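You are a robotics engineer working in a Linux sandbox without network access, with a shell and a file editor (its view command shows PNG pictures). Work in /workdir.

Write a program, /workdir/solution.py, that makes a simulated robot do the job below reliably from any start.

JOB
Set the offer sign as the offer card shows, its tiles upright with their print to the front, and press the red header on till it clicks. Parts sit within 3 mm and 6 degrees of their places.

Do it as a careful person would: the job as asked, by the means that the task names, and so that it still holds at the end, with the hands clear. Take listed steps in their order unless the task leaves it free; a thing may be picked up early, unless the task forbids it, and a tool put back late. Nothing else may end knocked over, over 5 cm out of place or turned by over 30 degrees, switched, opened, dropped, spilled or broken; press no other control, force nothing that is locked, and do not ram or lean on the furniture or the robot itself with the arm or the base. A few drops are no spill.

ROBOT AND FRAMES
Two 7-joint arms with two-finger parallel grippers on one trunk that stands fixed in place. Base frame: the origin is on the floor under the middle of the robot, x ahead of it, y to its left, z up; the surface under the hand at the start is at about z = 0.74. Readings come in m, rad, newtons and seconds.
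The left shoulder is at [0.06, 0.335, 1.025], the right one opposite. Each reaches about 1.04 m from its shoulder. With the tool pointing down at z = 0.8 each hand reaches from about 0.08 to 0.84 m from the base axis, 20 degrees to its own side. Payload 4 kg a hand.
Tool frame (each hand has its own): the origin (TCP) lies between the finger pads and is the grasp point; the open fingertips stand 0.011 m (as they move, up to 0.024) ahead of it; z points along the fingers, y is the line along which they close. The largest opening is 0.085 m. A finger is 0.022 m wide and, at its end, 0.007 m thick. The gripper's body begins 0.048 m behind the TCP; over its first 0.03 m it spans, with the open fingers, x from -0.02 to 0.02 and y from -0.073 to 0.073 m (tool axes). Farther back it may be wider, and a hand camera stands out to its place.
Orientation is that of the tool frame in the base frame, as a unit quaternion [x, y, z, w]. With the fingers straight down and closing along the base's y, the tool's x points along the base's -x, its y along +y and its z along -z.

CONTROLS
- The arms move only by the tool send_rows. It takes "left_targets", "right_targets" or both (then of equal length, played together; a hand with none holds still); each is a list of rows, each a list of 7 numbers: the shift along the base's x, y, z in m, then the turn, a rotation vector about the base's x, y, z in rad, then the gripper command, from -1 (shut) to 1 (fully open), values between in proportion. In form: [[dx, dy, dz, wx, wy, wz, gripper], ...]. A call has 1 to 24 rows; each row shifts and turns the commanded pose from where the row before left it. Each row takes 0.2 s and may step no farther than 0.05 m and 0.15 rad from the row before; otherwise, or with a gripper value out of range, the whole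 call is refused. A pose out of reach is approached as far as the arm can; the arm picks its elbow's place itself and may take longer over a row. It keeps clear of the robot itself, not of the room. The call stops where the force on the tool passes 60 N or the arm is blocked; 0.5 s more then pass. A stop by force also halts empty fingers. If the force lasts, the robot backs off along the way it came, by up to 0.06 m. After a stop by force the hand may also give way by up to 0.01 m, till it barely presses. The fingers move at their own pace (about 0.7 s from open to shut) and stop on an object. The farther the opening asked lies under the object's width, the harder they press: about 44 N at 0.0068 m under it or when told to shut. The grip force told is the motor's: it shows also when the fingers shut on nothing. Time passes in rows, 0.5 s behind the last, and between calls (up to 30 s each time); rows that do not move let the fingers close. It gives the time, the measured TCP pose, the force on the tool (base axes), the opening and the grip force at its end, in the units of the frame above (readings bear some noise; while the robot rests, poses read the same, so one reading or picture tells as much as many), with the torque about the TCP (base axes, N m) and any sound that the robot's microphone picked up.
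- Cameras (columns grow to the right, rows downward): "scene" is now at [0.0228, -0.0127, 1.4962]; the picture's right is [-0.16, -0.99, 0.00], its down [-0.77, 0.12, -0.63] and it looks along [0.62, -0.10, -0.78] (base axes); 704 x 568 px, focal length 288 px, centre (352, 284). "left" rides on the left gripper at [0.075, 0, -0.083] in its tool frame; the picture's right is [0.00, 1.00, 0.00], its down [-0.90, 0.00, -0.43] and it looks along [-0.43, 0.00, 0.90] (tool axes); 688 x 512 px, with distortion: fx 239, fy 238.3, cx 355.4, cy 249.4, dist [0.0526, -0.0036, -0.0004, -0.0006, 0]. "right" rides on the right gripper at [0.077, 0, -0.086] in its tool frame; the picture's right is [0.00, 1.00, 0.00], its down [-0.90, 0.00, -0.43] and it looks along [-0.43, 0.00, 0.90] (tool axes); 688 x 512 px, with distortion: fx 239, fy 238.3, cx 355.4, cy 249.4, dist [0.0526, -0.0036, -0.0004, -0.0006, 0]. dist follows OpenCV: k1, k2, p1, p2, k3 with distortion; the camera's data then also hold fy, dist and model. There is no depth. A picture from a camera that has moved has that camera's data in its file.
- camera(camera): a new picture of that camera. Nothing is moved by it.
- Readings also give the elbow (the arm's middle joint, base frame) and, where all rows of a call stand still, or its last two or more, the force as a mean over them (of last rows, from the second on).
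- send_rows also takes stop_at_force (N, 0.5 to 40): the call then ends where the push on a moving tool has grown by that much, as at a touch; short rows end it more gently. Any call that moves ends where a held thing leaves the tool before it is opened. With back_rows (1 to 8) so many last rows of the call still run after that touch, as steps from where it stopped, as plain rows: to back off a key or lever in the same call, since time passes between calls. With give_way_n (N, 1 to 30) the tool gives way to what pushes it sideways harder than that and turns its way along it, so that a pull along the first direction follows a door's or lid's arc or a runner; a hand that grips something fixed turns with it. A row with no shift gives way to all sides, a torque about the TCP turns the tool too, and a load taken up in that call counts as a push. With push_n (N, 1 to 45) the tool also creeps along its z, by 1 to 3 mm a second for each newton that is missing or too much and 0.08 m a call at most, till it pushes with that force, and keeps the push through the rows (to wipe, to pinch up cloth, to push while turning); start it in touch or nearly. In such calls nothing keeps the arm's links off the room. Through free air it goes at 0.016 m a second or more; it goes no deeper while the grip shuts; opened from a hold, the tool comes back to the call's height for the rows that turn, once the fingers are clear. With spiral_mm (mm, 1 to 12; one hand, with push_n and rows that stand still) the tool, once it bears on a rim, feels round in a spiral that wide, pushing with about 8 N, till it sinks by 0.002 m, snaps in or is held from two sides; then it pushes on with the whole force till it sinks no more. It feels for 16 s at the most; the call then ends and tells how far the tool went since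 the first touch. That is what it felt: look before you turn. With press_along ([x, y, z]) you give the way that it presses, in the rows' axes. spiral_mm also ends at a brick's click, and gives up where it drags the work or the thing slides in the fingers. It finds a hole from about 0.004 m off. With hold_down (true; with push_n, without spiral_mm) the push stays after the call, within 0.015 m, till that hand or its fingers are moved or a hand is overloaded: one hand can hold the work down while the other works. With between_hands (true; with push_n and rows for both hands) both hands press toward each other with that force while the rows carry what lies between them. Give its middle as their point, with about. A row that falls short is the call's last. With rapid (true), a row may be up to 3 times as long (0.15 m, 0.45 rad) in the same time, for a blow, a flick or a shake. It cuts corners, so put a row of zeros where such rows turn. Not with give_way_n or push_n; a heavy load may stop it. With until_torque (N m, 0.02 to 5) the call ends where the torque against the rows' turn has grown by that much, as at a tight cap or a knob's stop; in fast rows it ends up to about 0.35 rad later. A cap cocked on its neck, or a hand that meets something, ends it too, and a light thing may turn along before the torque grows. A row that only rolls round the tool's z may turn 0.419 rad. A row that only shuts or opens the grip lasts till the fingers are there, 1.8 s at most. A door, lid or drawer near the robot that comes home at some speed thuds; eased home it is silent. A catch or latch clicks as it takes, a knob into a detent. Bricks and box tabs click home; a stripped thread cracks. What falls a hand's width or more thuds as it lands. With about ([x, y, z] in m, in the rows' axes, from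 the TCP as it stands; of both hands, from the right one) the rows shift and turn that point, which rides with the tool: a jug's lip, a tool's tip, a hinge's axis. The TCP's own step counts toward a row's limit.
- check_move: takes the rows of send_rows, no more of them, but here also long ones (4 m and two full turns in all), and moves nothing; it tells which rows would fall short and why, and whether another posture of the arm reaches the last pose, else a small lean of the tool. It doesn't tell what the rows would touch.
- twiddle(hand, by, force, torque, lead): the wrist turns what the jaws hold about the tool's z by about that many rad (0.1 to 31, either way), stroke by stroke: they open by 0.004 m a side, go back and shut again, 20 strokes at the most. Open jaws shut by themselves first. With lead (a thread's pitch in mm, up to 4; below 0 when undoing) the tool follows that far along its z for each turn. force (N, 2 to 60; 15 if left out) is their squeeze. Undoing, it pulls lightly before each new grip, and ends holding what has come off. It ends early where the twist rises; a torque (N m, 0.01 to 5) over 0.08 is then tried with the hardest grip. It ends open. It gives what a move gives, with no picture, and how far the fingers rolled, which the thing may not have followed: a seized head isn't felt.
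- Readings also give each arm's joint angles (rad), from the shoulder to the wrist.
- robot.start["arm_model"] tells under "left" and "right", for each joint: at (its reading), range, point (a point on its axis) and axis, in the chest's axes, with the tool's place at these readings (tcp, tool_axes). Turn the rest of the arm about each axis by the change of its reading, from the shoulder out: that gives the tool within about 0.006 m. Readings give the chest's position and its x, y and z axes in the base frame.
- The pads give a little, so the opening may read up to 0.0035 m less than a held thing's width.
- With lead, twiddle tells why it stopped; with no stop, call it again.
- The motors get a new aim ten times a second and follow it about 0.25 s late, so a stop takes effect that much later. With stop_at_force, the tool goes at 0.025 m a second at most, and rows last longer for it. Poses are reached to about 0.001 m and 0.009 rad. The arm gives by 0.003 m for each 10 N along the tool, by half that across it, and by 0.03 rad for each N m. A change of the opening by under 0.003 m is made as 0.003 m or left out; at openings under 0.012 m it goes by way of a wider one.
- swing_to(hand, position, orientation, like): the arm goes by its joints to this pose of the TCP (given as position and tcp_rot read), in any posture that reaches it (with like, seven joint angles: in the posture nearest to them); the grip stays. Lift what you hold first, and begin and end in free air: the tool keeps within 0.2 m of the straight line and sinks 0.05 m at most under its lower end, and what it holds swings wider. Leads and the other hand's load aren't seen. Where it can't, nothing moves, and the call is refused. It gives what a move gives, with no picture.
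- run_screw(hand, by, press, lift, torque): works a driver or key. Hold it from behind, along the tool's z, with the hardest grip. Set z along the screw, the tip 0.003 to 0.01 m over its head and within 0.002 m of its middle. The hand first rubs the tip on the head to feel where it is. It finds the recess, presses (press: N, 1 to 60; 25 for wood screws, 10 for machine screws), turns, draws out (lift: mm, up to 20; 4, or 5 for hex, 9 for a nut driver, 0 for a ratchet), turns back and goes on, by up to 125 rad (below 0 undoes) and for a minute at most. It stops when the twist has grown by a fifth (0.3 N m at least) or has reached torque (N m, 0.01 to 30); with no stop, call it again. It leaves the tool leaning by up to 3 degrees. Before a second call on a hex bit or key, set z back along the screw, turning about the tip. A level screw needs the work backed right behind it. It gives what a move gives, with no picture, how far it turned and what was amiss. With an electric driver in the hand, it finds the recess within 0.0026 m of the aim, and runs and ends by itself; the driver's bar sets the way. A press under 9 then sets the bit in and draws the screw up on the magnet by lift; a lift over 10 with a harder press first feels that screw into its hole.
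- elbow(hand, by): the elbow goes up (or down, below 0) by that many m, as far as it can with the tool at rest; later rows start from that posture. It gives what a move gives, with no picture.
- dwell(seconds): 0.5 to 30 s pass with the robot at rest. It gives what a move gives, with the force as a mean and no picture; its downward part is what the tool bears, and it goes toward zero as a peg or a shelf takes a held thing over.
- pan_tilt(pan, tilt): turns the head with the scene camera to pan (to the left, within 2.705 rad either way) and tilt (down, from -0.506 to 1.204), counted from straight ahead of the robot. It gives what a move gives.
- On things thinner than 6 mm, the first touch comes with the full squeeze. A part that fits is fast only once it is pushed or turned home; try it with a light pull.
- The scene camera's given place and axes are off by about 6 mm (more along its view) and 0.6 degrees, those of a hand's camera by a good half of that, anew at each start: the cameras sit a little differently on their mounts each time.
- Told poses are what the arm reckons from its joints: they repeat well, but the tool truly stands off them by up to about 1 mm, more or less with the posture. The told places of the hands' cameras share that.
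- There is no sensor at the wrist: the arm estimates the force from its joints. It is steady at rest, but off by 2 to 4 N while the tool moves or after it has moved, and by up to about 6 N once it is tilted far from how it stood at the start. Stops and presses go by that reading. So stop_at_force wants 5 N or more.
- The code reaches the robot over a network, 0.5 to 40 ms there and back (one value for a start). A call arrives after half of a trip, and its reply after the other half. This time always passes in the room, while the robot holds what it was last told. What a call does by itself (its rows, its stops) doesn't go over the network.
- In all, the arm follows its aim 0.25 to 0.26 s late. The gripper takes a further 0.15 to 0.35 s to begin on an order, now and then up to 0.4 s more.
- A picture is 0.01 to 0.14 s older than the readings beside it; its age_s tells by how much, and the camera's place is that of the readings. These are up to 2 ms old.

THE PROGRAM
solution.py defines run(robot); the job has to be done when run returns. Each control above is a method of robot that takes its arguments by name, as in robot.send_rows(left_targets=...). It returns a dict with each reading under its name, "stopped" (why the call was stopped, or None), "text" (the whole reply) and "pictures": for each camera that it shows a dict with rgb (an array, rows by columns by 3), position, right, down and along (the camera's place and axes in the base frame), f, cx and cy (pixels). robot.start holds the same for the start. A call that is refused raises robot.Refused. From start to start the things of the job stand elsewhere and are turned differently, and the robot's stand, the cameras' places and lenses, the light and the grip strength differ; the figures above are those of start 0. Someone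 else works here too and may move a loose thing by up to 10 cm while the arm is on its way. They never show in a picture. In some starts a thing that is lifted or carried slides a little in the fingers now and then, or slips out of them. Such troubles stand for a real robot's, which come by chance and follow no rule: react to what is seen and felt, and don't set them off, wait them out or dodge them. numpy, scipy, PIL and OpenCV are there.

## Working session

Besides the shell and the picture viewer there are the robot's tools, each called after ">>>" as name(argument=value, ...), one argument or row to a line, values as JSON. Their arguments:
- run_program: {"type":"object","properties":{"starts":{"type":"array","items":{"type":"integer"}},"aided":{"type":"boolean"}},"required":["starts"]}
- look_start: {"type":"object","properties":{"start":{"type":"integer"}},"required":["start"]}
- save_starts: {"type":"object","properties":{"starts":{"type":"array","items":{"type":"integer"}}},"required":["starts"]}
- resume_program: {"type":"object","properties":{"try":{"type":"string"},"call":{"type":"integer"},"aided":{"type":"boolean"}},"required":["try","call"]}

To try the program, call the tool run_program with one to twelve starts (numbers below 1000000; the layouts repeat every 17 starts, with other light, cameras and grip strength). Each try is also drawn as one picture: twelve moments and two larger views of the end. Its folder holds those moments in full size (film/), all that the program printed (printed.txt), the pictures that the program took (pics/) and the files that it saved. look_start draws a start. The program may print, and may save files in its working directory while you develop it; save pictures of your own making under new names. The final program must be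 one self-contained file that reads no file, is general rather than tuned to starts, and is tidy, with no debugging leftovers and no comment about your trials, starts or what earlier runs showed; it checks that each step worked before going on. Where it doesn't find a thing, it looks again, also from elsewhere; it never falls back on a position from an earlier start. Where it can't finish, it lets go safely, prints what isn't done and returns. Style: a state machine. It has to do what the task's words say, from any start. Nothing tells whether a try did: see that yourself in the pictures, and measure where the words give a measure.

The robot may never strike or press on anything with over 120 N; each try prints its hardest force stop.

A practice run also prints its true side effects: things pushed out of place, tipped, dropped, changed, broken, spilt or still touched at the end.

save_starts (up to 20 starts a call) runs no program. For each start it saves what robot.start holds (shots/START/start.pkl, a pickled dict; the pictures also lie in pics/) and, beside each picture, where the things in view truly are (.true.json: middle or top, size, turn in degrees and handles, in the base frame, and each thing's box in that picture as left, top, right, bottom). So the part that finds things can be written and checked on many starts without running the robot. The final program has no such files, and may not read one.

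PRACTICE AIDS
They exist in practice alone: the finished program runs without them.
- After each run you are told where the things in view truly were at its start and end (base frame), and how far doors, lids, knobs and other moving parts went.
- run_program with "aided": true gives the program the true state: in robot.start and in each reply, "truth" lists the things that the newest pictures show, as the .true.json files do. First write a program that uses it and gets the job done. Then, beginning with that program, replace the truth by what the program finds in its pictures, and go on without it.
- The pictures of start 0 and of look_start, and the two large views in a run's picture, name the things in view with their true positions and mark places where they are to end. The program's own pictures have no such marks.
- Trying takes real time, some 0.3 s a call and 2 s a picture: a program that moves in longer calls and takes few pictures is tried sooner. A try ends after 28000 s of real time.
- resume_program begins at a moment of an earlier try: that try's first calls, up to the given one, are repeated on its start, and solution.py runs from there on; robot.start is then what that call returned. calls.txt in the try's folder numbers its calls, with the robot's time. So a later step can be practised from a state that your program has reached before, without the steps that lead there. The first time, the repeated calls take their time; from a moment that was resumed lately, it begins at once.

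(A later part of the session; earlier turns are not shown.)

```bash
cd /workdir && ls -la . src dev runs && wc -l src/*.py && cat src/p1.py
```

```text
.:
total 64
drwxr-xr-x  8 agent agent  4096 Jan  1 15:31 .
drwxr-xr-x 22 root  root   4096 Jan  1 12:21 ..
drwxr-xr-x  2 agent agent  4096 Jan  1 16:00 dev
drwxr-xr-x  2 agent agent  4096 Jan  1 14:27 pics
drwxr-xr-x 11 agent agent  4096 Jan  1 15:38 runs
drwxr-xr-x 19 agent agent  4096 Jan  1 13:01 shots
-rw-r--r--  1 agent agent 31519 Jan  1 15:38 solution.py
drwxr-xr-x  2 agent agent  4096 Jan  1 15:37 src
drwxr-xr-x  3 agent agent  4096 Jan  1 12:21 start0

dev:
total 96
drwxr-xr-x 2 agent agent 4096 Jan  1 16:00 .
drwxr-xr-x 8 agent agent 4096 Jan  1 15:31 ..
-rw-r--r-- 1 agent agent 1760 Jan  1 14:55 ba.npy
-rw-r--r-- 1 agent agent 6474 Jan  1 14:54 ba.py
-rw-r--r-- 1 agent agent 2132 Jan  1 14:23 base.py
-rw-r--r-- 1 agent agent 1587 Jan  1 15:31 col.py
-rw-r--r-- 1 agent agent 1518 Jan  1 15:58 d1.py
-rw-r--r-- 1 agent agent 1038 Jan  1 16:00 d2.py
-rw-r--r-- 1 agent agent 1593 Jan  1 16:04 d3.py
-rw-r--r-- 1 agent agent 1009 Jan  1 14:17 e1.py
-rw-r--r-- 1 agent agent 1675 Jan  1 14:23 e2.py
-rw-r--r-- 1 agent agent 1719 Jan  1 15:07 e3.py
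-rw-r--r-- 1 agent agent 1504 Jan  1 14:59 fr_all.py
-rw-r--r-- 1 agent agent 2655 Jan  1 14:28 geo.py
-rw-r--r-- 1 agent agent 4131 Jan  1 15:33 grip.py
-rw-r--r-- 1 agent agent  608 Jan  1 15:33 gripE.npy
-rw-r--r-- 1 agent agent 2119 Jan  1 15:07 kin.py
-rw-r--r-- 1 agent agent  417 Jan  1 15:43 ld.py
-rw-r--r-- 1 agent agent 1316 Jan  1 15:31 lib.py
-rw-r--r-- 1 agent agent  834 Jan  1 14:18 sheet.py
-rw-r--r-- 1 agent agent 2129 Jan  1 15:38 t1.py
-rw-r--r-- 1 agent agent 1214 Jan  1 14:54 tri.py

runs:
total 52
drwxr-xr-x 11 agent agent  4096 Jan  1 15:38 .
drwxr-xr-x  8 agent agent  4096 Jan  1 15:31 ..
drwxr-xr-x  3 agent agent  4096 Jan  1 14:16 002_start6
drwxr-xr-x  4 agent agent  4096 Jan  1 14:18 003_start0
drwxr-xr-x  4 agent agent  4096 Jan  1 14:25 004_start5
drwxr-xr-x  4 agent agent 12288 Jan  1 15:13 005_start0
drwxr-xr-x  4 agent agent  4096 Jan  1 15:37 006_start0
drwxr-xr-x  4 agent agent  4096 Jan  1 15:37 006_start5
drwxr-xr-x  4 agent agent  4096 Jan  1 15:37 006_start6
drwxr-xr-x  4 agent agent  4096 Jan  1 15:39 007_start0
drwxr-xr-x  4 agent agent  4096 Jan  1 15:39 007_start5

src:
total 48
drwxr-xr-x 2 agent agent  4096 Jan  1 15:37 .
drwxr-xr-x 8 agent agent  4096 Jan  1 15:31 ..
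-rw-r--r-- 1 agent agent 12897 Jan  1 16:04 p1.py
-rw-r--r-- 1 agent agent  8966 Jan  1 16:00 p2.py
-rw-r--r-- 1 agent agent  8534 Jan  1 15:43 p3.py
  282 src/p1.py
  166 src/p2.py
  164 src/p3.py
  612 total
"""Sets the offer sign as the offer card shows and presses the red header on.

A pose is a 4 x 4 matrix in the base frame. A thing's own x points from its front to its back, its y to the
left as one faces its front, and its z up.
"""
import copy
import itertools
import math

import cv2
import numpy as np
from scipy import ndimage
from scipy.optimize import linear_sum_assignment
from scipy.spatial.transform import Rotation

TABLE = 0.74
HANDS = ("left", "right")


# ---------------------------------------------------------------- poses

def placed(position, rotation=np.eye(3)):
    pose = np.eye(4)
    pose[:3, :3], pose[:3, 3] = rotation, position
    return pose


def shift(x=0.0, y=0.0, z=0.0):
    return placed((x, y, z))


def turn(axis, angle):
    i, j = {"x": (1, 2), "y": (2, 0), "z": (0, 1)}[axis]
    pose = np.eye(4)
    pose[i, i] = pose[j, j] = math.cos(angle)
    pose[j, i], pose[i, j] = math.sin(angle), -math.sin(angle)
    return pose


def stepped(steps):
    """The pose or poses of (shift, rotation vector)."""
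    steps = np.asarray(steps, float)
    poses = np.zeros(steps.shape[:-1] + (4, 4))
    poses[..., :3, :3] = Rotation.from_rotvec(steps[..., 3:]).as_matrix()
    poses[..., :3, 3], poses[..., 3, 3] = steps[..., :3], 1
    return poses


def apply(pose, points):
    return points @ np.swapaxes(pose[..., :3, :3], -1, -2) + pose[..., None, :3, 3]


def heading(pose):
    return math.atan2(-pose[0, 1], pose[1, 1])


def apart(one, other):
    """The distance and the angle between two poses."""
    return (np.linalg.norm(one[:3, 3] - other[:3, 3]),
            Rotation.from_matrix(one[:3, :3].T @ other[:3, :3]).magnitude())


def grid(*axes):
    return np.stack(np.meshgrid(*axes, indexing="ij"), -1).reshape(-1, len(axes)).astype(float)


def unit(vectors):
    return vectors / np.maximum(np.linalg.norm(vectors, axis=-1, keepdims=True), 1e-12)


def ramp(value, low, high):
    return np.clip((value - low) / (high - low), 0, 1)


inv = np.linalg.inv


# ---------------------------------------------------------------- pictures

class View:
    """A picture, its camera's pose, and how much each pixel looks like each of the job's materials."""

    def __init__(self, picture, pose, blocked=()):
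        self.picture, self.pose = picture, pose
        self.image = picture["rgb"].astype(np.float32)
        self.free = np.pad(np.ones_like(self.image[4:-4, 4:-4, 0]), 4)
        for corners in blocked:
            hull = cv2.convexHull(np.clip(self.project(corners), -3000, 3000).astype(np.int32))
            cv2.fillConvexPoly(self.free, hull, 0)
        logs = np.log(cv2.GaussianBlur(self.image, (0, 0), 0.6) + 8)
        tone = np.dstack([logs[..., 0] - logs[..., 1], logs[..., 1] - logs[..., 2], logs.mean(2)])
        spots = self.project(grid(np.arange(0.3, 0.95, 0.02), np.arange(-0.6, 0.45, 0.02), [TABLE]))
        table = self.read(tone, spots[self.sees(spots)])
        red, yellow, light = np.moveaxis(tone - np.median(table[table[:, 0] <= np.median(table[:, 0])], 0), 2, 0)
        plain = ramp(red, 0.08, 0.2) * ramp(red, 0.8, 0.6) * ramp(light, -0.9, -0.55)
        self.like = {
            "dark": ramp(light, -0.1, -0.7) * ramp(red, 0.8, 0.55) * ramp(yellow, 0.6, 0.3),
            "black": ramp(light, -0.3, -1.1) * ramp(red, 0.9, 0.7),
            "red": ramp(red, 0.5, 0.85),
            "wood": plain * ramp(yellow, 0.0, 0.12),
            "white": plain * ramp(yellow, 0.14, 0.02) * ramp(light, -0.7, -0.35),
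            "yellow": ramp(yellow, 0.4, 0.7) * ramp(red, 1.0, 0.8),
        }

    @staticmethod
    def told(picture):
        """Where the robot says that the picture's camera is."""
        axes = np.column_stack([picture["right"], picture["down"], picture["along"]])
        return placed(picture["position"], Rotation.from_matrix(axes).as_matrix())

    @staticmethod
    def read(layer, pixels):
        """A layer's values at pixels, which come as a list or as a table."""
        shape = pixels.shape[:-1] + layer.shape[2:]
        if not pixels.size:
            return np.zeros(shape)
        table = np.clip(pixels, -9, 9999).reshape(len(pixels), -1, 2).astype(np.float32)
        return cv2.remap(layer, table, None, cv2.INTER_LINEAR, borderMode=cv2.BORDER_REPLICATE).reshape(shape)

    def unblocked(self):
        """The same view with no part of it taken as hidden by the gripper."""
        view = copy.copy(self)
        view.free = np.pad(np.ones_like(self.free)[4:-4, 4:-4], 4)
        return view

    def project(self, points):
        seen = (points - self.pose[:3, 3]) @ self.pose[:3, :3]
        depth = np.maximum(seen[..., 2], 1e-3)
        x, y = seen[..., 0] / depth, seen[..., 1] / depth
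        k1, k2, p1, p2, k3 = self.picture.get("dist", [0] * 5)
        r = np.minimum(x * x + y * y, 6)
        gain = 1 + r * (k1 + r * (k2 + r * k3))
        x, y = x * gain + 2 * p1 * x * y + p2 * (r + 2 * x * x), y * gain + p1 * (r + 2 * y * y) + 2 * p2 * x * y
        lens = self.picture
        return np.stack([lens["f"] * x + lens["cx"], lens.get("fy", lens["f"]) * y + lens["cy"]], -1)

    def rays(self, pixels):
        """The directions, in the base frame, in which pixels look."""
        lens = self.picture
        matrix = np.array([[lens["f"], 0, lens["cx"]], [0, lens.get("fy", lens["f"]), lens["cy"]], [0, 0, 1]])
        flat = cv2.undistortPoints(np.reshape(pixels, (-1, 1, 2)).astype(float), matrix,
                                   np.array(lens.get("dist", [0] * 5), float))[:, 0]
        return np.column_stack([flat, np.ones(len(flat))]) @ self.pose[:3, :3].T

    def sees(self, pixels):
        return self.read(self.free, pixels) > 0.99

    def ending(self, material, inner, outer):
        """How clearly a material ends between inner and outer pixels; "any" is whatever isn't black."""
        if material != "any":
            return self.read(self.like[material], inner) - self.read(self.like[material], outer)
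        jump = np.linalg.norm(self.read(self.image, inner) - self.read(self.image, outer), axis=-1)
        return np.sqrt(ramp(jump, 5, 120)) * ramp(self.read(self.like["black"], inner), 1.0, 0.6)

    def edges(self, pixels, normals, material, reach):
        """For each pixel, how far along its normal the material ends, and how clearly."""
        offsets = np.arange(-reach - 2, reach + 2.01, 0.25)
        lines = pixels[:, None] + offsets[:, None] * normals[:, None]
        aside = normals[:, None, ::-1] * [-1, 1]
        colour = np.mean([self.read(self.image, lines + k * aside) for k in (-1, 0, 1)], 0)
        slope = np.linalg.norm(ndimage.gaussian_filter1d(colour, 2.5, axis=1, order=1), axis=2)
        ends = ramp(self.ending(material, lines[:, :-16], lines[:, 16:]), 0.05, 0.4)
        before, here, after = slope[:, 7:-9], slope[:, 8:-8], slope[:, 9:-7]
        clear = (here >= before) * (here > after) * ramp(here, 0.3, 1.5) * ends
        offsets = offsets[8:-8]
        best = np.argmax(clear * np.sqrt(here) * np.exp(-(offsets / reach) ** 2), 1)
        pick = np.arange(len(pixels)), best
        between = (before - after)[pick] / np.minimum((before - 2 * here + after)[pick], -1e-6)
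        return offsets[best] + 0.125 * np.clip(between, -1, 1), clear[pick]


# ---------------------------------------------------------------- shapes, and fitting them to pictures

class Outline:
    """Edges that stand out against the background from wherever they are seen, the material to their right."""

    def __init__(self, edges):
        self.edges = np.array(edges, float)

    def samples(self, view, pose):
        """Points along the outline and the way it runs there, in the shape's own axes."""
        ends = view.project(apply(pose, self.edges.reshape(-1, 3))).reshape(-1, 2, 2)
        counts = np.clip(np.linalg.norm(ends[:, 1] - ends[:, 0], axis=1) / 3, 0, 40).astype(int)
        shares = np.concatenate([(np.arange(count) + 1) / (count + 1) for count in counts])
        first, last = np.repeat(self.edges, counts, 0).transpose(1, 0, 2)
        return first + shares[:, None] * (last - first), unit(last - first)


class Solid(Outline):
    """Boxes, each given by its spans along x, y and z."""

    def __init__(self, *boxes):
        self.boxes = np.sort(np.array(boxes, float), 2)
        self.corners = np.array([grid(*box) for box in self.boxes])
        pairs = [(a, a + bit) for a in range(8) for bit in (1, 2, 4) if not a & bit]
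        super().__init__(self.corners[:, pairs].reshape(-1, 2, 3))

    def pierced(self, eye, points):
        way = (points - eye)[:, None, :, None] + 1e-12
        depths = (self.boxes - eye[:, None]) / way
        return (depths.min(3).max(2) < depths.max(3).min(2)).any(1)

    def samples(self, view, pose):
        points, along = super().samples(view, pose)
        eye = (inv(pose) @ view.pose)[:3, 3]
        aside = 5e-5 * unit(np.cross(along, points - eye))
        left, right = self.pierced(eye, points + aside), self.pierced(eye, points - aside)
        return points[left != right], np.where(left[:, None], -along, along)[left != right]


def traced(view, shape, pose):
    """The seen part of a shape's outline: its points, their pixels and the outward normals there."""
    points, along = shape.samples(view, pose)
    pixels = view.project(apply(pose, points))
    normals = unit(view.project(apply(pose, points + 1e-4 * along)) - pixels)[:, ::-1] * [1, -1]
    seen = view.sees(pixels)
    return points[seen], pixels[seen], normals[seen]


def probes(view, shape, pose, margin):
    """Pairs of points that lie so many pixels inside and outside a shape's outline."""
    points, along = shape.samples(view, pose)
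    sight = points - (inv(pose) @ view.pose)[:3, 3]
    aside = unit(np.cross(along, sight)) * np.linalg.norm(sight, axis=1, keepdims=True) * margin / view.picture["f"]
    return np.array([points - aside, points + aside])[:, ::max(1, len(points) // 70)]


def contrast(view, material, pairs, poses):
    """For each pose, how much more the inner probes look like the material than the outer ones."""
    scores = []
    for some in np.array_split(poses, 1 + len(poses) // 2000):
        inner, outer = (view.project(apply(some, points)) for points in pairs)
        seen = view.sees(inner) & view.sees(outer)
        scores.append((view.ending(material, inner, outer) * seen).sum(1) / np.maximum(seen.sum(1), 0.7 * pairs.shape[1]))
    return np.concatenate(scores)


def hunt(view, shape, material, pose, spread, margins=(6, 4, 2.5, 1.5), trials=2500):
    """The pose, within about the given spread along and about the shape's axes, at which it stands out best."""
    chance, spread = np.random.default_rng(0), np.array(spread, float)
    steps = chance.uniform(-1, 1, (trials, 6)) * spread
    best = np.zeros(6)
    for margin in margins:
        pairs = probes(view, shape, pose @ stepped(best), margin)
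        if not pairs.size:
            break
        steps = steps[np.argsort(-contrast(view, material, pairs, pose @ stepped(steps)))[:20]]
        best = steps[0]
        scatter = 0.5 * steps.std(0) + 0.02 * spread
        steps = np.vstack([steps, (steps + chance.normal(size=(trials // 70, 20, 6)) * scatter).reshape(-1, 6)])
        steps = np.clip(steps, -spread, spread)
    return pose @ stepped(best)


def fit(views, shape, material, pose, slack, start=None, reaches=(4, 2.5, 1.5)):
    """Moves a shape, expected within the slack of a pose, onto its outline in pictures.

    Gives the pose and the share of the outline that was found there."""
    slack, change = np.array(slack, float) + 1e-7, inv(pose) @ (pose if start is None else start)
    step = np.r_[change[:3, 3], Rotation.from_matrix(change[:3, :3]).as_rotvec()] / slack
    for reach in reaches:
        marks = []
        for view in views:
            points, pixels, normals = traced(view, shape, pose @ stepped(step * slack))
            if len(points) >= 12:
                offsets, weights = view.edges(pixels, normals, material, reach)
                marks.append((view, points, pixels + offsets[:, None] * normals, normals, weights))
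        if not marks:
            return pose, 0.0
        weights = np.concatenate([mark[4] for mark in marks])

        def misses(step):
            trial = pose @ stepped(step * slack)
            return np.concatenate([((view.project(apply(trial, points)) - found) * normals).sum(1)
                                   for view, points, found, normals, _ in marks])

        for _ in range(6):
            miss = misses(step)
            slopes = np.array([misses(step + 0.01 * axis) - miss for axis in np.eye(6)]) / 0.01
            trust = 2 * weights / (1 + (3 * miss / reach) ** 2)
            step = step - np.linalg.solve(slopes * trust @ slopes.T + np.eye(6), slopes @ (trust * miss) + step)
    return pose @ stepped(step * slack), float(np.mean((weights > 0.2) & (np.abs(misses(step)) < 1)))
```

```bash
cd /workdir && cat src/p2.py
```

```text
# ---------------------------------------------------------------- the things of the job

TILE_SIZE = np.array([0.008, 0.044, 0.046])
HEADER_SIZE = np.array([0.026, 0.220, 0.038])
FRAME_TOP, FRAME_SILL, FRAME_PITCH = 0.1745, 0.022, 0.0511
ROWS, COLUMNS = 3, 4

TILE = Solid(np.outer(TILE_SIZE, (-0.5, 0.5)))
STANDING_TILE = Solid([(-0.004, 0.004), (-0.022, 0.022), (-0.0145, 0.023)])
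HEADER = Solid(np.outer(HEADER_SIZE, (-0.5, 0.5)))
STAND = Solid([(-0.1, 0.1), (-0.1, 0.1), (0, 0.016)])
STAND_SLOTS = [shift(x, y, 0.029) for x in (-0.085, 0, 0.085) for y in (0.07, 0, -0.07)]
FRAME = Solid(
    [(-0.0503, 0.0503), (-0.1198, 0.1198), (0, 0.0063)],
    [(0.0047, 0.0089), (-0.1056, 0.1056), (0, FRAME_TOP)],
    *([(-0.0083, 0.0089), (side * 0.1012, side * 0.1056), (0, FRAME_TOP)] for side in (-1, 1)),
    *([(-0.0083, -0.0054), (side * 0.0955, side * 0.1056), (0, FRAME_TOP)] for side in (-1, 1)),
    *([(-0.0083, 0.0089), (y - 0.0018, y + 0.0018), (0, FRAME_TOP)] for y in (-FRAME_PITCH, 0, FRAME_PITCH)),
    *([(-0.0083, -0.0054), (y - 0.0072, y + 0.0072), (0, FRAME_TOP)] for y in (-FRAME_PITCH, 0, FRAME_PITCH)))


def on_table(x, y, angle=0.0):
    return shift(x, y, TABLE) @ turn("z", angle)


def levelled(pose):
    return shift(*pose[:3, 3]) @ turn("z", heading(pose))


def place_in_frame(row, column):
    """The middle of a tile in the frame's axes; row 0 is the bottom one, column 0 the left one."""
    return shift(-0.0003, ((COLUMNS - 1) / 2 - column) * FRAME_PITCH, FRAME_SILL + (row + 0.5) * TILE_SIZE[2])


def sweep(view, shape, material, middle, spread, count=1):
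    """The places on the table, within a spread (x, y, turn) of a middle, where a shape stands out best."""
    spans = [np.arange(-reach, reach + step / 2, step) for reach, step in zip(spread, (0.015, 0.015, 0.13))]
    poses = stepped(grid(spans[0] + middle[0, 3], spans[1] + middle[1, 3], [TABLE], [0], [0], spans[2] + heading(middle)))
    margin = 0.013 * view.picture["f"] / np.linalg.norm(view.pose[:3, 3] - middle[:3, 3])
    scores = contrast(view, material, probes(view, shape, middle, margin), poses)
    found = []
    while len(found) < count and scores.max() > 0.3:
        best = poses[scores.argmax()]
        found.append(hunt(view, shape, material, best, (0.02, 0.02, 0, 0, 0, 0.13), (margin, margin / 2, 1.5)))
        scores[np.linalg.norm(poses[:, :2, 3] - best[:2, 3], axis=1) < 0.19] = 0
    return found


def measure(view, shape, material, guess, spread=0.0):
    """The exact pose of a thing that rests within a spread of a guess, or None if the picture doesn't show it there."""
    if spread:
        guess = hunt(view, shape, material, guess, np.r_[spread, spread, 0, 0, 0, 4 * spread])
    pose, share = fit([view], shape, material, guess, (0.005, 0.005, 0.0015, 0.005, 0.005, 0.03))
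    return pose if share > 0.45 else None


def find_standing_tile(view, guess, colour, spread):
    """The exact pose of a tile of a colour that stands in a slot near a guess, or None."""
    start = hunt(view, STANDING_TILE, colour, guess, (spread, spread, 0, 0, 0, 0.02), (3, 2, 1.5), 500)
    pose, share = fit([view], STANDING_TILE, colour, guess, (spread, spread, 0.001, 0.005, 0.02, 0.02), start, (2.5, 1.5))
    return pose if share > 0.4 else None


def patches(view, material, height, middle, reach):
    """The patches of a material as seen from above, were they at that height: (pose, length, width) of each."""
    step = 0.002
    xs, ys = (middle[axis, 3] + np.arange(-reach[axis], reach[axis], step) for axis in (0, 1))
    pixels = view.project(grid(xs, ys, [height]).reshape(len(xs), len(ys), 3))
    mask = (view.read(view.like[material], pixels) > 0.5) & view.sees(pixels)
    labels, count = ndimage.label(ndimage.binary_closing(mask, iterations=2))
    found = []
    for label in range(1, count + 1):
        cells = np.argwhere(labels == label)
        if len(cells) > 60:
            centre, sides, angle = cv2.minAreaRect((cells * step + (xs[0], ys[0])).astype(np.float32))
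            across = math.radians(angle + 90 * (sides[0] > sides[1]))
            across = (across + math.pi / 2) % math.pi - math.pi / 2
            found.append((shift(*centre, height) @ turn("z", across), max(sides), min(sides)))
    return found


def find_bars(view, middle, reach):
    """Where red bars of the header's size lie, the nearest to the middle first."""
    bars = [pose for pose, length, width in patches(view, "red", TABLE + 0.02, middle, reach)
            if 0.19 < length < 0.28 and 0.02 < width < 0.075]
    return sorted(bars, key=lambda pose: apart(pose, middle)[0])


# ---------------------------------------------------------------- reading prints

class Print:
    """The colour of a tile's face and the ink on it, at about a pixel to the millimetre."""

    def __init__(self, pixels, colour, inside=True):
        green = pixels[..., 1] + 1
        ink = inside * (1 - green / ndimage.grey_closing(green, 13))
        self.colour, self.inked = colour, ink.max() > 0.25
        self.ink = ramp(ink, 0.2 * ink.max(), 0.85 * ink.max() + 1e-6).astype(np.float32)

    def likeness(self, other):
        """From 0 to 1: how well the two prints cover each other at the best size and shift."""
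        if not (self.inked and other.inked) or self.colour != other.colour:
            return 0.0
        field, best = unit(np.pad(other.ink, 18).ravel()).reshape(np.add(other.ink.shape, 36)), 0.0
        for size, stretch in itertools.product(np.arange(0.8, 1.21, 0.05), (0.8, 0.87, 0.94, 1.0, 1.08)):
            ink = cv2.resize(self.ink, None, fx=size * stretch, fy=size)
            best = max(best, cv2.matchTemplate(field, ink, cv2.TM_CCORR).max() / np.linalg.norm(ink))
        return float(best)


def upright_sheet(x, ys, zs):
    """Points of an upright plane, laid out as the rows and columns of a picture."""
    return grid([x], ys, zs).reshape(len(ys), len(zs), 3).transpose(1, 0, 2)


def read_tile(view, pose, colour):
    face = upright_sheet(-TILE_SIZE[0] / 2, np.arange(0.018, -0.0181, -0.001), np.arange(0.02, -0.0131, -0.001))
    return Print(view.read(view.image, view.project(apply(pose, face))), colour)


def read_card(view, middle):
    """The prints of the sign drawn on a card that stands near a point, by (row, column), or None."""
    x, y, z = middle - view.pose[:3, 3]
    facing = shift(*middle) @ turn("z", math.atan2(y, x)) @ turn("y", math.atan2(-z, math.hypot(x, y)))
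    pixels = view.project(apply(facing, upright_sheet(0, np.arange(0.4, -0.4, -0.001), np.arange(0.3, -0.3, -0.001))))
    colours, yellow = view.read(view.image, pixels), view.read(view.like["yellow"], pixels)
    green = colours[..., 1] * view.sees(pixels)
    for level in (0.7, 0.8, 0.6):
        labels, _ = ndimage.label(ndimage.binary_opening(green > level * ndimage.maximum_filter(green, 21), iterations=1))
        cells = []
        for label, box in enumerate(ndimage.find_objects(labels), 1):
            mask = labels[box] == label
            if 22 < min(mask.shape) and max(mask.shape) < 100:
                hull = cv2.convexHull(np.argwhere(mask)[:, ::-1].astype(np.int32))
                inside = cv2.fillConvexPoly(np.zeros(mask.shape, np.uint8), hull, 1) > 0
                if inside.mean() > 0.55 and mask.sum() < 0.97 * inside.sum():
                    cells.append((np.argwhere(inside).mean(0)[::-1] + (box[1].start, box[0].start), box, inside))
        for seed in cells if len(cells) >= ROWS * COLUMNS else ():
            near = sorted(cells, key=lambda cell: np.linalg.norm(cell[0] - seed[0]))[:ROWS * COLUMNS]
            prints = read_cells(near, colours, yellow)
            if prints:
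                return prints
    return None


def read_cells(cells, colours, yellow):
    """The prints of bright cells by (row, column), or None unless they stand in the sign's rows and columns."""
    cells = sorted(cells, key=lambda cell: -cell[0][1])
    cells = [cell for row in range(ROWS)
             for cell in sorted(cells[row * COLUMNS:(row + 1) * COLUMNS], key=lambda cell: cell[0][0])]
    places = list(itertools.product(range(ROWS), range(COLUMNS)))
    lattice, centres = np.array(places, float)[:, ::-1] * (1, -1), np.array([cell[0] for cell in cells])
    warp = cv2.findHomography(lattice, centres)[0]
    if warp is None or np.abs(cv2.perspectiveTransform(lattice[None], warp)[0] - centres).max() > 5:
        return None
    prints = {}
    for place, spot, (_, box, inside) in zip(places, lattice, cells):
        square = grid(np.linspace(-0.5, 0.5, 48), np.linspace(-0.5, 0.5, 48))[:, ::-1] + spot
        pixels = cv2.perspectiveTransform(square[None], warp).reshape(48, 48, 2)
        core = np.zeros(yellow.shape, np.float32)
        core[box] = ndimage.binary_erosion(inside, iterations=3)
        colour = "yellow" if yellow[box][inside].mean() > 0.3 else "white"
        prints[place] = Print(View.read(colours, pixels), colour, View.read(core, pixels) > 0.5)
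    return prints
```

```bash
cd /workdir && cat src/p3.py && cat dev/t1.py && cat dev/lib.py dev/ld.py dev/d3.py dev/sheet.py
```

```text
# ---------------------------------------------------------------- the arms

FULL_GAP = 0.085
CLEAR_HEIGHT = TABLE + 0.25
UPRIGHT = turn("x", math.pi)
SHOULDERS = {"left": np.array([0.06, 0.33, 1.025]), "right": np.array([0.06, -0.33, 1.025])}
JOINT_SIGNS = {"left": np.array([-1, 1, 1, 1, 1, 1, 1]), "right": np.array([1, 1, -1, 1, -1, 1, -1])}
JOINT_LIMITS = np.array([3.05, 2.2, 3.05, 2.53, 3.05, 2.04, 3.05])
UPPER_ARM, FOREARM, WRIST_TO_TOOL = 0.4208, 0.3144, 0.3095

# The edges of one open finger and half the palm that the hand's camera sees against the room, in tool axes.
FINGER_EDGES = np.array([
    [(12.2, -72.1, -49.2), (12.3, -73.2, -40.2)], [(7.5, -67.8, -33.8), (7.1, -63.1, -31.7)],
    [(7.5, -55.3, -22.3), (7.6, -55.2, -10.5)], [(11.0, -50.3, 7.3), (11.0, -43.9, 8.1)],
    [(9.6, -42.53, 11.15), (-3.4, -42.53, 11.6)], [(-10.95, -42.52, 4.4), (-10.8, -42.44, -28.0)],
    [(9.5, -15.4, -50.0), (9.7, -15.4, -48.5)], [(9.95, -15.2, -47.87), (10.05, -9.0, -47.92)],
    [(9.9, -8.0, -47.8), (9.8, -1.9, -49.4)]]) / 1000
GRIPPER_EDGES = np.vstack([FINGER_EDGES, FINGER_EDGES[:, ::-1] * (1, -1, 1)])


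def leaning(tilt):
    """The tool pointing down and by so many degrees ahead, its camera on the far side."""
    return turn("y", -math.radians(tilt)) @ UPRIGHT


def raised(pose, by):
    return shift(z=by) @ pose


def gripper_bulk(gap):
    """The corners, in tool axes, of the palm, the fingers and their links at an opening."""
    half, advance = gap / 2, 0.013 * (1 - (gap / FULL_GAP) ** 2)
    parts = [grid((-0.03, 0.012), (-0.04, 0.04), (-0.09, -0.047))]
    for side in (-1, 1):
        joints = [(half, advance - 0.036), (half + 0.01, advance - 0.023), (half + 0.034, advance - 0.031),
                  (0.078, -0.085), (0.002, -0.075)]
        parts.append(np.array([(x, side * y, z) for x in (-0.012, 0.017) for y, z in joints]))
        parts.append(grid((-0.012, 0.012), (side * (half - 0.001), side * (half + 0.014)), (advance - 0.035, advance + 0.013)))
    return parts


def posture(hand, tool, now=None):
    """Comfortable joint angles for a tool pose, elbow up and inside the shoulder's line, and their cost."""
    wrist = tool[:3, 3] - WRIST_TO_TOOL * tool[:3, 2] - SHOULDERS[hand]
    span = np.linalg.norm(wrist)
    best = None, math.inf
    if not 0.26 < span < 0.725:
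        return best
    side = unit(np.cross((0, 0, 1), wrist))
    up = np.cross(wrist, side) / span
    along = (UPPER_ARM ** 2 - FOREARM ** 2 + span ** 2) / (2 * span)
    for swivel in np.radians(np.arange(-48, 49, 8)):
        elbow = along * wrist / span + math.sqrt(UPPER_ARM ** 2 - along ** 2) * (math.cos(swivel) * up + math.sin(swivel) * side)
        axes, angles = np.eye(3), []
        for link in (elbow, wrist - elbow):
            x, y, z = unit(axes.T @ link)
            angles += [math.atan2(y, x), math.acos(z)]
            axes = axes @ (turn("z", angles[-2]) @ turn("y", angles[-1]))[:3, :3]
        rest = axes.T @ tool[:3, :3] @ turn("z", math.pi)[:3, :3]
        for sign in (1, -1):
            joints = JOINT_SIGNS[hand] * (angles + [math.atan2(sign * rest[1, 2], sign * rest[0, 2]),
                                                    sign * math.acos(np.clip(rest[2, 2], -1, 1)),
                                                    math.atan2(sign * rest[2, 1], -sign * rest[2, 0])])
            cost = (swivel ** 2 + 4 * max(0, 0.4 - abs(joints[5])) + 0.03 * (joints[4] ** 2 + joints[6] ** 2)
                    + 10 * np.maximum(0, np.abs(joints) - JOINT_LIMITS + 0.25).sum() + 40 * max(0, span - 0.68)
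                    + (30 * max(0, elbow[1] - 0.01) if hand == "left" else 5 * max(0, -elbow[1] - 0.1))
                    + (0 if now is None else 0.15 * np.abs(joints - now).max()))
            if cost < best[1]:
                best = joints, cost
    return best


class Arm:
    """One arm with its gripper and camera."""

    def __init__(self, robot, hand):
        self.robot, self.hand, self.reply = robot, hand, robot.start
        self.aim, self.opening = self.tool, FULL_GAP
        self.mount = self.told_mount = inv(self.tool) @ View.told(robot.start["pictures"][hand])

    def __getitem__(self, reading):
        return np.array(self.reply[f"{self.hand}_{reading}"])

    @property
    def tool(self):
        return placed(self["position"], Rotation.from_quat(self["tcp_rot"]).as_matrix())

    def heard(self, sound):
        return sound in str(self.reply.get("heard", ""))

    def calibrate(self, picture):
        """Finds how the camera truly sits from the open gripper's outline in a picture; tells whether it did."""
        view = View(picture, View.told(picture))
        view.pose = np.eye(4)
        outline = Outline(apply(inv(self.mount), GRIPPER_EDGES))
        seen = hunt(view, outline, "black", np.eye(4), (0.008, 0.008, 0.014, 0.004, 0.004, 0.01), (8, 5, 3, 2))
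        seen, share = fit([view], outline, "black", np.eye(4), (0.0025, 0.0025, 0.005, 0.004, 0.004, 0.004), seen, (5, 3, 2, 1.5))
        if share > 0.55:
            self.mount = self.mount @ inv(seen)
        return share > 0.55

    def look(self):
        picture = self.robot.camera(camera=self.hand)["pictures"][self.hand]
        tool = View.told(picture) @ inv(self.told_mount)
        return View(picture, tool @ self.mount, [apply(tool, part) for part in gripper_bulk(float(self["finger_gap"]))])

    def move(self, *goals, pace=0.04, rest=0, opening=None, **options):
        """Goes straight through poses, by so much a row; tells whether nothing stopped it."""
        self.opening = self.opening if opening is None else opening
        grip, rows = 2 * self.opening / FULL_GAP - 1, []
        for goal in goals:
            way = np.r_[goal[:3, 3] - self.aim[:3, 3], Rotation.from_matrix(goal[:3, :3] @ self.aim[:3, :3].T).as_rotvec()]
            count = max(1, math.ceil(np.linalg.norm(way[:3]) / pace), math.ceil(np.linalg.norm(way[3:]) / 0.11))
            rows += [(way / count).tolist() + [grip]] * count
            self.aim = goal
        rows += [[0.0] * 6 + [grip]] * rest
        for first in range(0, len(rows), 24):
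            self.reply = self.robot.send_rows(**{f"{self.hand}_targets": rows[first:first + 24]}, **options)
            if self.reply["stopped"]:
                break
        if self.reply["stopped"] or apart(self.aim, self.tool)[0] > 0.006:
            self.aim = self.tool
            return False
        return True

    def grip(self, opening):
        """Sets the fingers and gives the opening at which they came to rest."""
        self.move(opening=opening, rest=1)
        return float(self["finger_gap"])

    def travel(self, goal, carrying=False):
        """Goes up to the clear height, across and down to a pose; tells whether it got there."""
        here, there = (raised(pose, max(0, CLEAR_HEIGHT - pose[2, 3])) for pose in (self.aim, goal))
        if carrying:
            return self.move(here, there, goal)
        if self.aim[2, 3] < CLEAR_HEIGHT - 0.005:
            self.move(here)
        joints = posture(self.hand, there, self["joint angles"])[0]
        try:
            if joints is not None:
                self.reply = self.robot.swing_to(
                    hand=self.hand, position=there[:3, 3].tolist(), like=joints.tolist(),
                    orientation=Rotation.from_matrix(there[:3, :3]).as_quat().tolist())
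                self.aim = self.tool if self.reply["stopped"] else there
        except self.robot.Refused:
            pass
        return self.move(there, goal)

    def vantage(self, eye, points):
        """The handiest tool pose that has the camera at an eye point and points in view, clear of the fingers."""
        ahead, best = points.mean(0) - eye, (math.inf, None)
        for tilt, spin in itertools.product(range(0, 61, 10), range(0, 360, 45)):
            tool = turn("z", math.atan2(ahead[1], ahead[0])) @ leaning(tilt) @ turn("z", math.radians(spin))
            tool[:3, 3] = eye - (tool @ self.mount)[:3, 3]
            seen = apply(inv(tool @ self.mount), points)
            right, down = (seen[:, :2] / np.maximum(seen[:, 2:], 1e-3)).T
            hidden = max(0, np.abs(right).max() - 1.2, down.max() - 0.08, -down.min() - 0.9)
            if hidden < 0.3:
                cost = 20 * hidden + sum(posture(self.hand, pose, self["joint angles"])[1]
                                         for pose in (tool, raised(tool, max(0, CLEAR_HEIGHT - tool[2, 3]))))
                best = min(best, (cost, tool), key=lambda choice: choice[0])
        return best[1]


def save(name, arm, v):
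    import pickle
    pickle.dump({'pic':dict(v.picture),'pose':v.pose,'free':v.free>0,'last':{k:v for k,v in arm.reply.items() if k!='pictures'},'mount':arm.mount},open(name+'.pkl','wb'))
def run(robot):
    import pickle
    np.set_printoptions(precision=4,suppress=True,linewidth=200)
    arms={h:Arm(robot,h) for h in HANDS}
    for h,y in zip(HANDS,(.28,-.36)):
        print('cal',arms[h].calibrate(robot.start['pictures'][h]), arms[h].travel(shift(.52,y,1.05)@leaning(25)),arms[h]['joint angles'],arms[h].reply['time'])
    pic=robot.camera(camera='scene')['pictures']['scene']; pickle.dump(dict(pic),open('scene.pkl','wb'))
    sv=View(pic,View.told(pic))
    fr=sweep(sv,FRAME,'dark',on_table(.72,0),(.22,.33,.4)); st=sorted(sweep(sv,STAND,'wood',on_table(.65,0),(.3,.6,.78),2),key=lambda p:-p[1,3]); bars=find_bars(sv,on_table(.55,0),(.25,.4))
    print(np.round([[p[0,3],p[1,3],heading(p)] for p in fr+st+bars],3).tolist())
    for h in HANDS: save('over_'+h,arms[h],arms[h].look())
    F=fr[0]
    for h,s in zip(HANDS,st):
        a=arms[h]
        if h=='left':
            mid=shift(F[0,3]+.22,s[1,3],.87)
            g=a.vantage(np.array([F[0,3]-.08,s[1,3],1.07]),apply(mid,grid([0],[-.18,.18],[-.12,.11])))
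            print('card',g[:3,3],g[:3,0],g[:3,2],a.travel(g),a['joint angles'],a['elbow'],a.reply['time']); v=a.look(); save('card',a,v); print(read_card(v,mid) is not None)
        g=a.vantage(apply(s,np.array([[-.21,0,.2]]))[0],apply(s,grid([-.1,.1],[-.1,.1],[.0,.05])))
        print('stand',g[:3,3],g[:3,0],g[:3,2],a.travel(g),a['joint angles'],a['elbow'],a.reply['time']); save('stand_'+h,a,a.look())
        print(a.travel(shift(.52,.28 if h=='left' else -.36,1.05)@leaning(25)),a['joint angles'],a.reply['time'])
    if abs(F[1,3]+.11)<.02 and F[0,3]<.69:
        a=arms['right']; base=shift(.66,-.1,.99)@leaning(28); a.travel(base); rng=np.random.default_rng(1)
        for k in range(30):
            g=shift(*rng.uniform(-1,1,3)*(.02 if k%2 else .002))@base; a.move(g,pace=.01,rest=k%3); print(k%2,k%3,((a.tool-g)[:3,3]*1000).round(1),round(apart(a.tool,g)[1]*1000,1))
import pickle,glob,json,sys,os,time
import numpy as np
np.set_printoptions(precision=4,suppress=True,linewidth=200)
for _f in sorted(glob.glob('/workdir/src/p*.py')): exec(compile(open(_f).read(),_f,'exec'))
def toolT(r,h): return placed(r[h+'_position'],Rotation.from_quat(r[h+'_tcp_rot']).as_matrix())
def draw(view,items,scale=2,gamma=.7,crop=None):
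    im=(255*(view.image[:,:,::-1]/255)**gamma).astype(np.uint8); im=cv2.resize(im,None,fx=scale,fy=scale,interpolation=cv2.INTER_CUBIC); al=[]
    for sh,po in items:
        _,px,n=traced(view,sh,po)
        for u in px: cv2.circle(im,tuple(np.round((u+.5)*scale-.5).astype(int)),1,(255,0,255),-1); al.append(u)
    if crop:
        c=np.median(al,0)*scale if al else np.array(im.shape[1::-1])/2; c=np.clip(c,[crop[0]//2,crop[1]//2],[im.shape[1]-crop[0]//2,im.shape[0]-crop[1]//2]).astype(int)
        im=im[c[1]-crop[1]//2:c[1]+crop[1]//2,c[0]-crop[0]//2:c[0]+crop[0]//2]
    return im
def sheet(ims,cols,name='/workdir/pics/a.png'):
    h=max(i.shape[0] for i in ims); w=max(i.shape[1] for i in ims); W=np.zeros(((len(ims)+cols-1)//cols*h,cols*w,3),np.uint8)
    for k,im in enumerate(ims): W[k//cols*h:k//cols*h+im.shape[0],k%cols*w:k%cols*w+im.shape[1]]=im
    cv2.imwrite(name,W)
def vec(T): return np.r_[T[:3,3],Rotation.from_matrix(T[:3,:3]).as_rotvec()]
import sys; sys.path.insert(0,'/workdir/dev')
from lib import *
def load(f):
    d=pickle.load(open(f,'rb'))
    if 'pic' not in d: return View(d,View.told(d))
    if 'bulk' in d: return View(d['pic'],d['pose'],d['bulk'])
    gap=d['last'].get('left_finger_gap' if 'left' in f or 'card' in f else 'right_finger_gap')
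    return View(d['pic'],d['pose'],[apply(d['pose']@inv(d['mount']),p) for p in gripper_bulk(gap)])
import sys; sys.path.insert(0,'dev')
from ld import *
st=pickle.load(open('shots/0/start.pkl','rb'))
class R: start=st
arms={h:Arm(R,h) for h in HANDS}
for h in HANDS: arms[h].calibrate(st['pictures'][h])
F=on_table(.6707,-.1098); ims=[]
for k,f in enumerate(sorted(glob.glob('runs/005_start0/x*above*.pkl'))):
    d=pickle.load(open(f,'rb')); h='left' if 'left' in f else 'right'; a=arms[h]
    tool=View.told(d['pic'])@inv(a.told_mount); v=View(d['pic'],tool@a.mount,[apply(tool,p) for p in gripper_bulk(d['last'][h+'_finger_gap'])])
    guess=shift(*(apply(tool,np.array([[0,0,.01]]))[0]-[0,0,.017])); col='any'; u=v.unblocked(); t0=time.time()
    s=hunt(u,TILE,col,guess,(.012,.001,.012,0,.3,0),(2,1.5,1.5,1),7000)
    t,q=fit([u],TILE,col,guess,(.005,.0005,.005,.015,.1,.015),s,(2,1.5))
    fr,q2=fit([v],FRAME,'dark',F,(.005,.005,.0015,.005,.005,.01))
    bot=apply(t,np.array([[0,0,-.023]]))[0]; top=apply(fr,np.array([[0,(1.5-k%4)*FRAME_PITCH,FRAME_TOP]]))[0]
    fin=pickle.load(open(sorted(glob.glob('runs/005_start0/x*_in_*.pkl'))[k],'rb'))['last']; 
    print(k,h[0],'tile',(vec(inv(guess)@t)*1000).round(1),round(q,2),'frame',(vec(inv(F)@fr)*1000).round(1),round(q2,2),'off',((bot-top)*1000).round(1),'at in',((bot-top+np.array(fin[h+'_position'])-tool[:3,3])*1000).round(1),bool(fin['stopped']),round(time.time()-t0,2))
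    if k in(0,1,2,4,5,6,8,11):
        im=draw(u,[(TILE,t)],3); im2=draw(v,[(FRAME,fr)],3); im=np.where((im2==[255,0,255]).all(2)[...,None],np.uint8([0,255,255]),im); ims.append(im[740:1000,800:1350])
sheet([cv2.resize(i,None,fx=1.5,fy=1.5) for i in ims],2)
import sys,cv2,numpy as np
# usage: sheet.py out cols scale gamma [crop x0,y0,x1,y1|-] files...
out=sys.argv[1]; cols=int(sys.argv[2]); sc=float(sys.argv[3]); gm=float(sys.argv[4]); crop=sys.argv[5]; files=sys.argv[6:]
ims=[]
for f in files:
    im=cv2.imread(f)
    if crop!='-':
        x0,y0,x1,y1=map(int,crop.split(',')); im=im[y0:y1,x0:x1]
    im=cv2.resize(im,None,fx=sc,fy=sc,interpolation=cv2.INTER_CUBIC if sc>1 else cv2.INTER_AREA)
    im=(255*(im/255.)**gm).astype(np.uint8)
    cv2.putText(im,'/'.join(f.split('/')[-2:])[-38:],(3,14),0,0.45,(0,255,255),1)
    ims.append(im)
h=max(i.shape[0] for i in ims); w=max(i.shape[1] for i in ims)
rows=(len(ims)+cols-1)//cols
W=np.zeros((rows*h,cols*w,3),np.uint8)
for k,im in enumerate(ims): W[k//cols*h:k//cols*h+im.shape[0],k%cols*w:k%cols*w+im.shape[1]]=im
cv2.imwrite(out,W)
```

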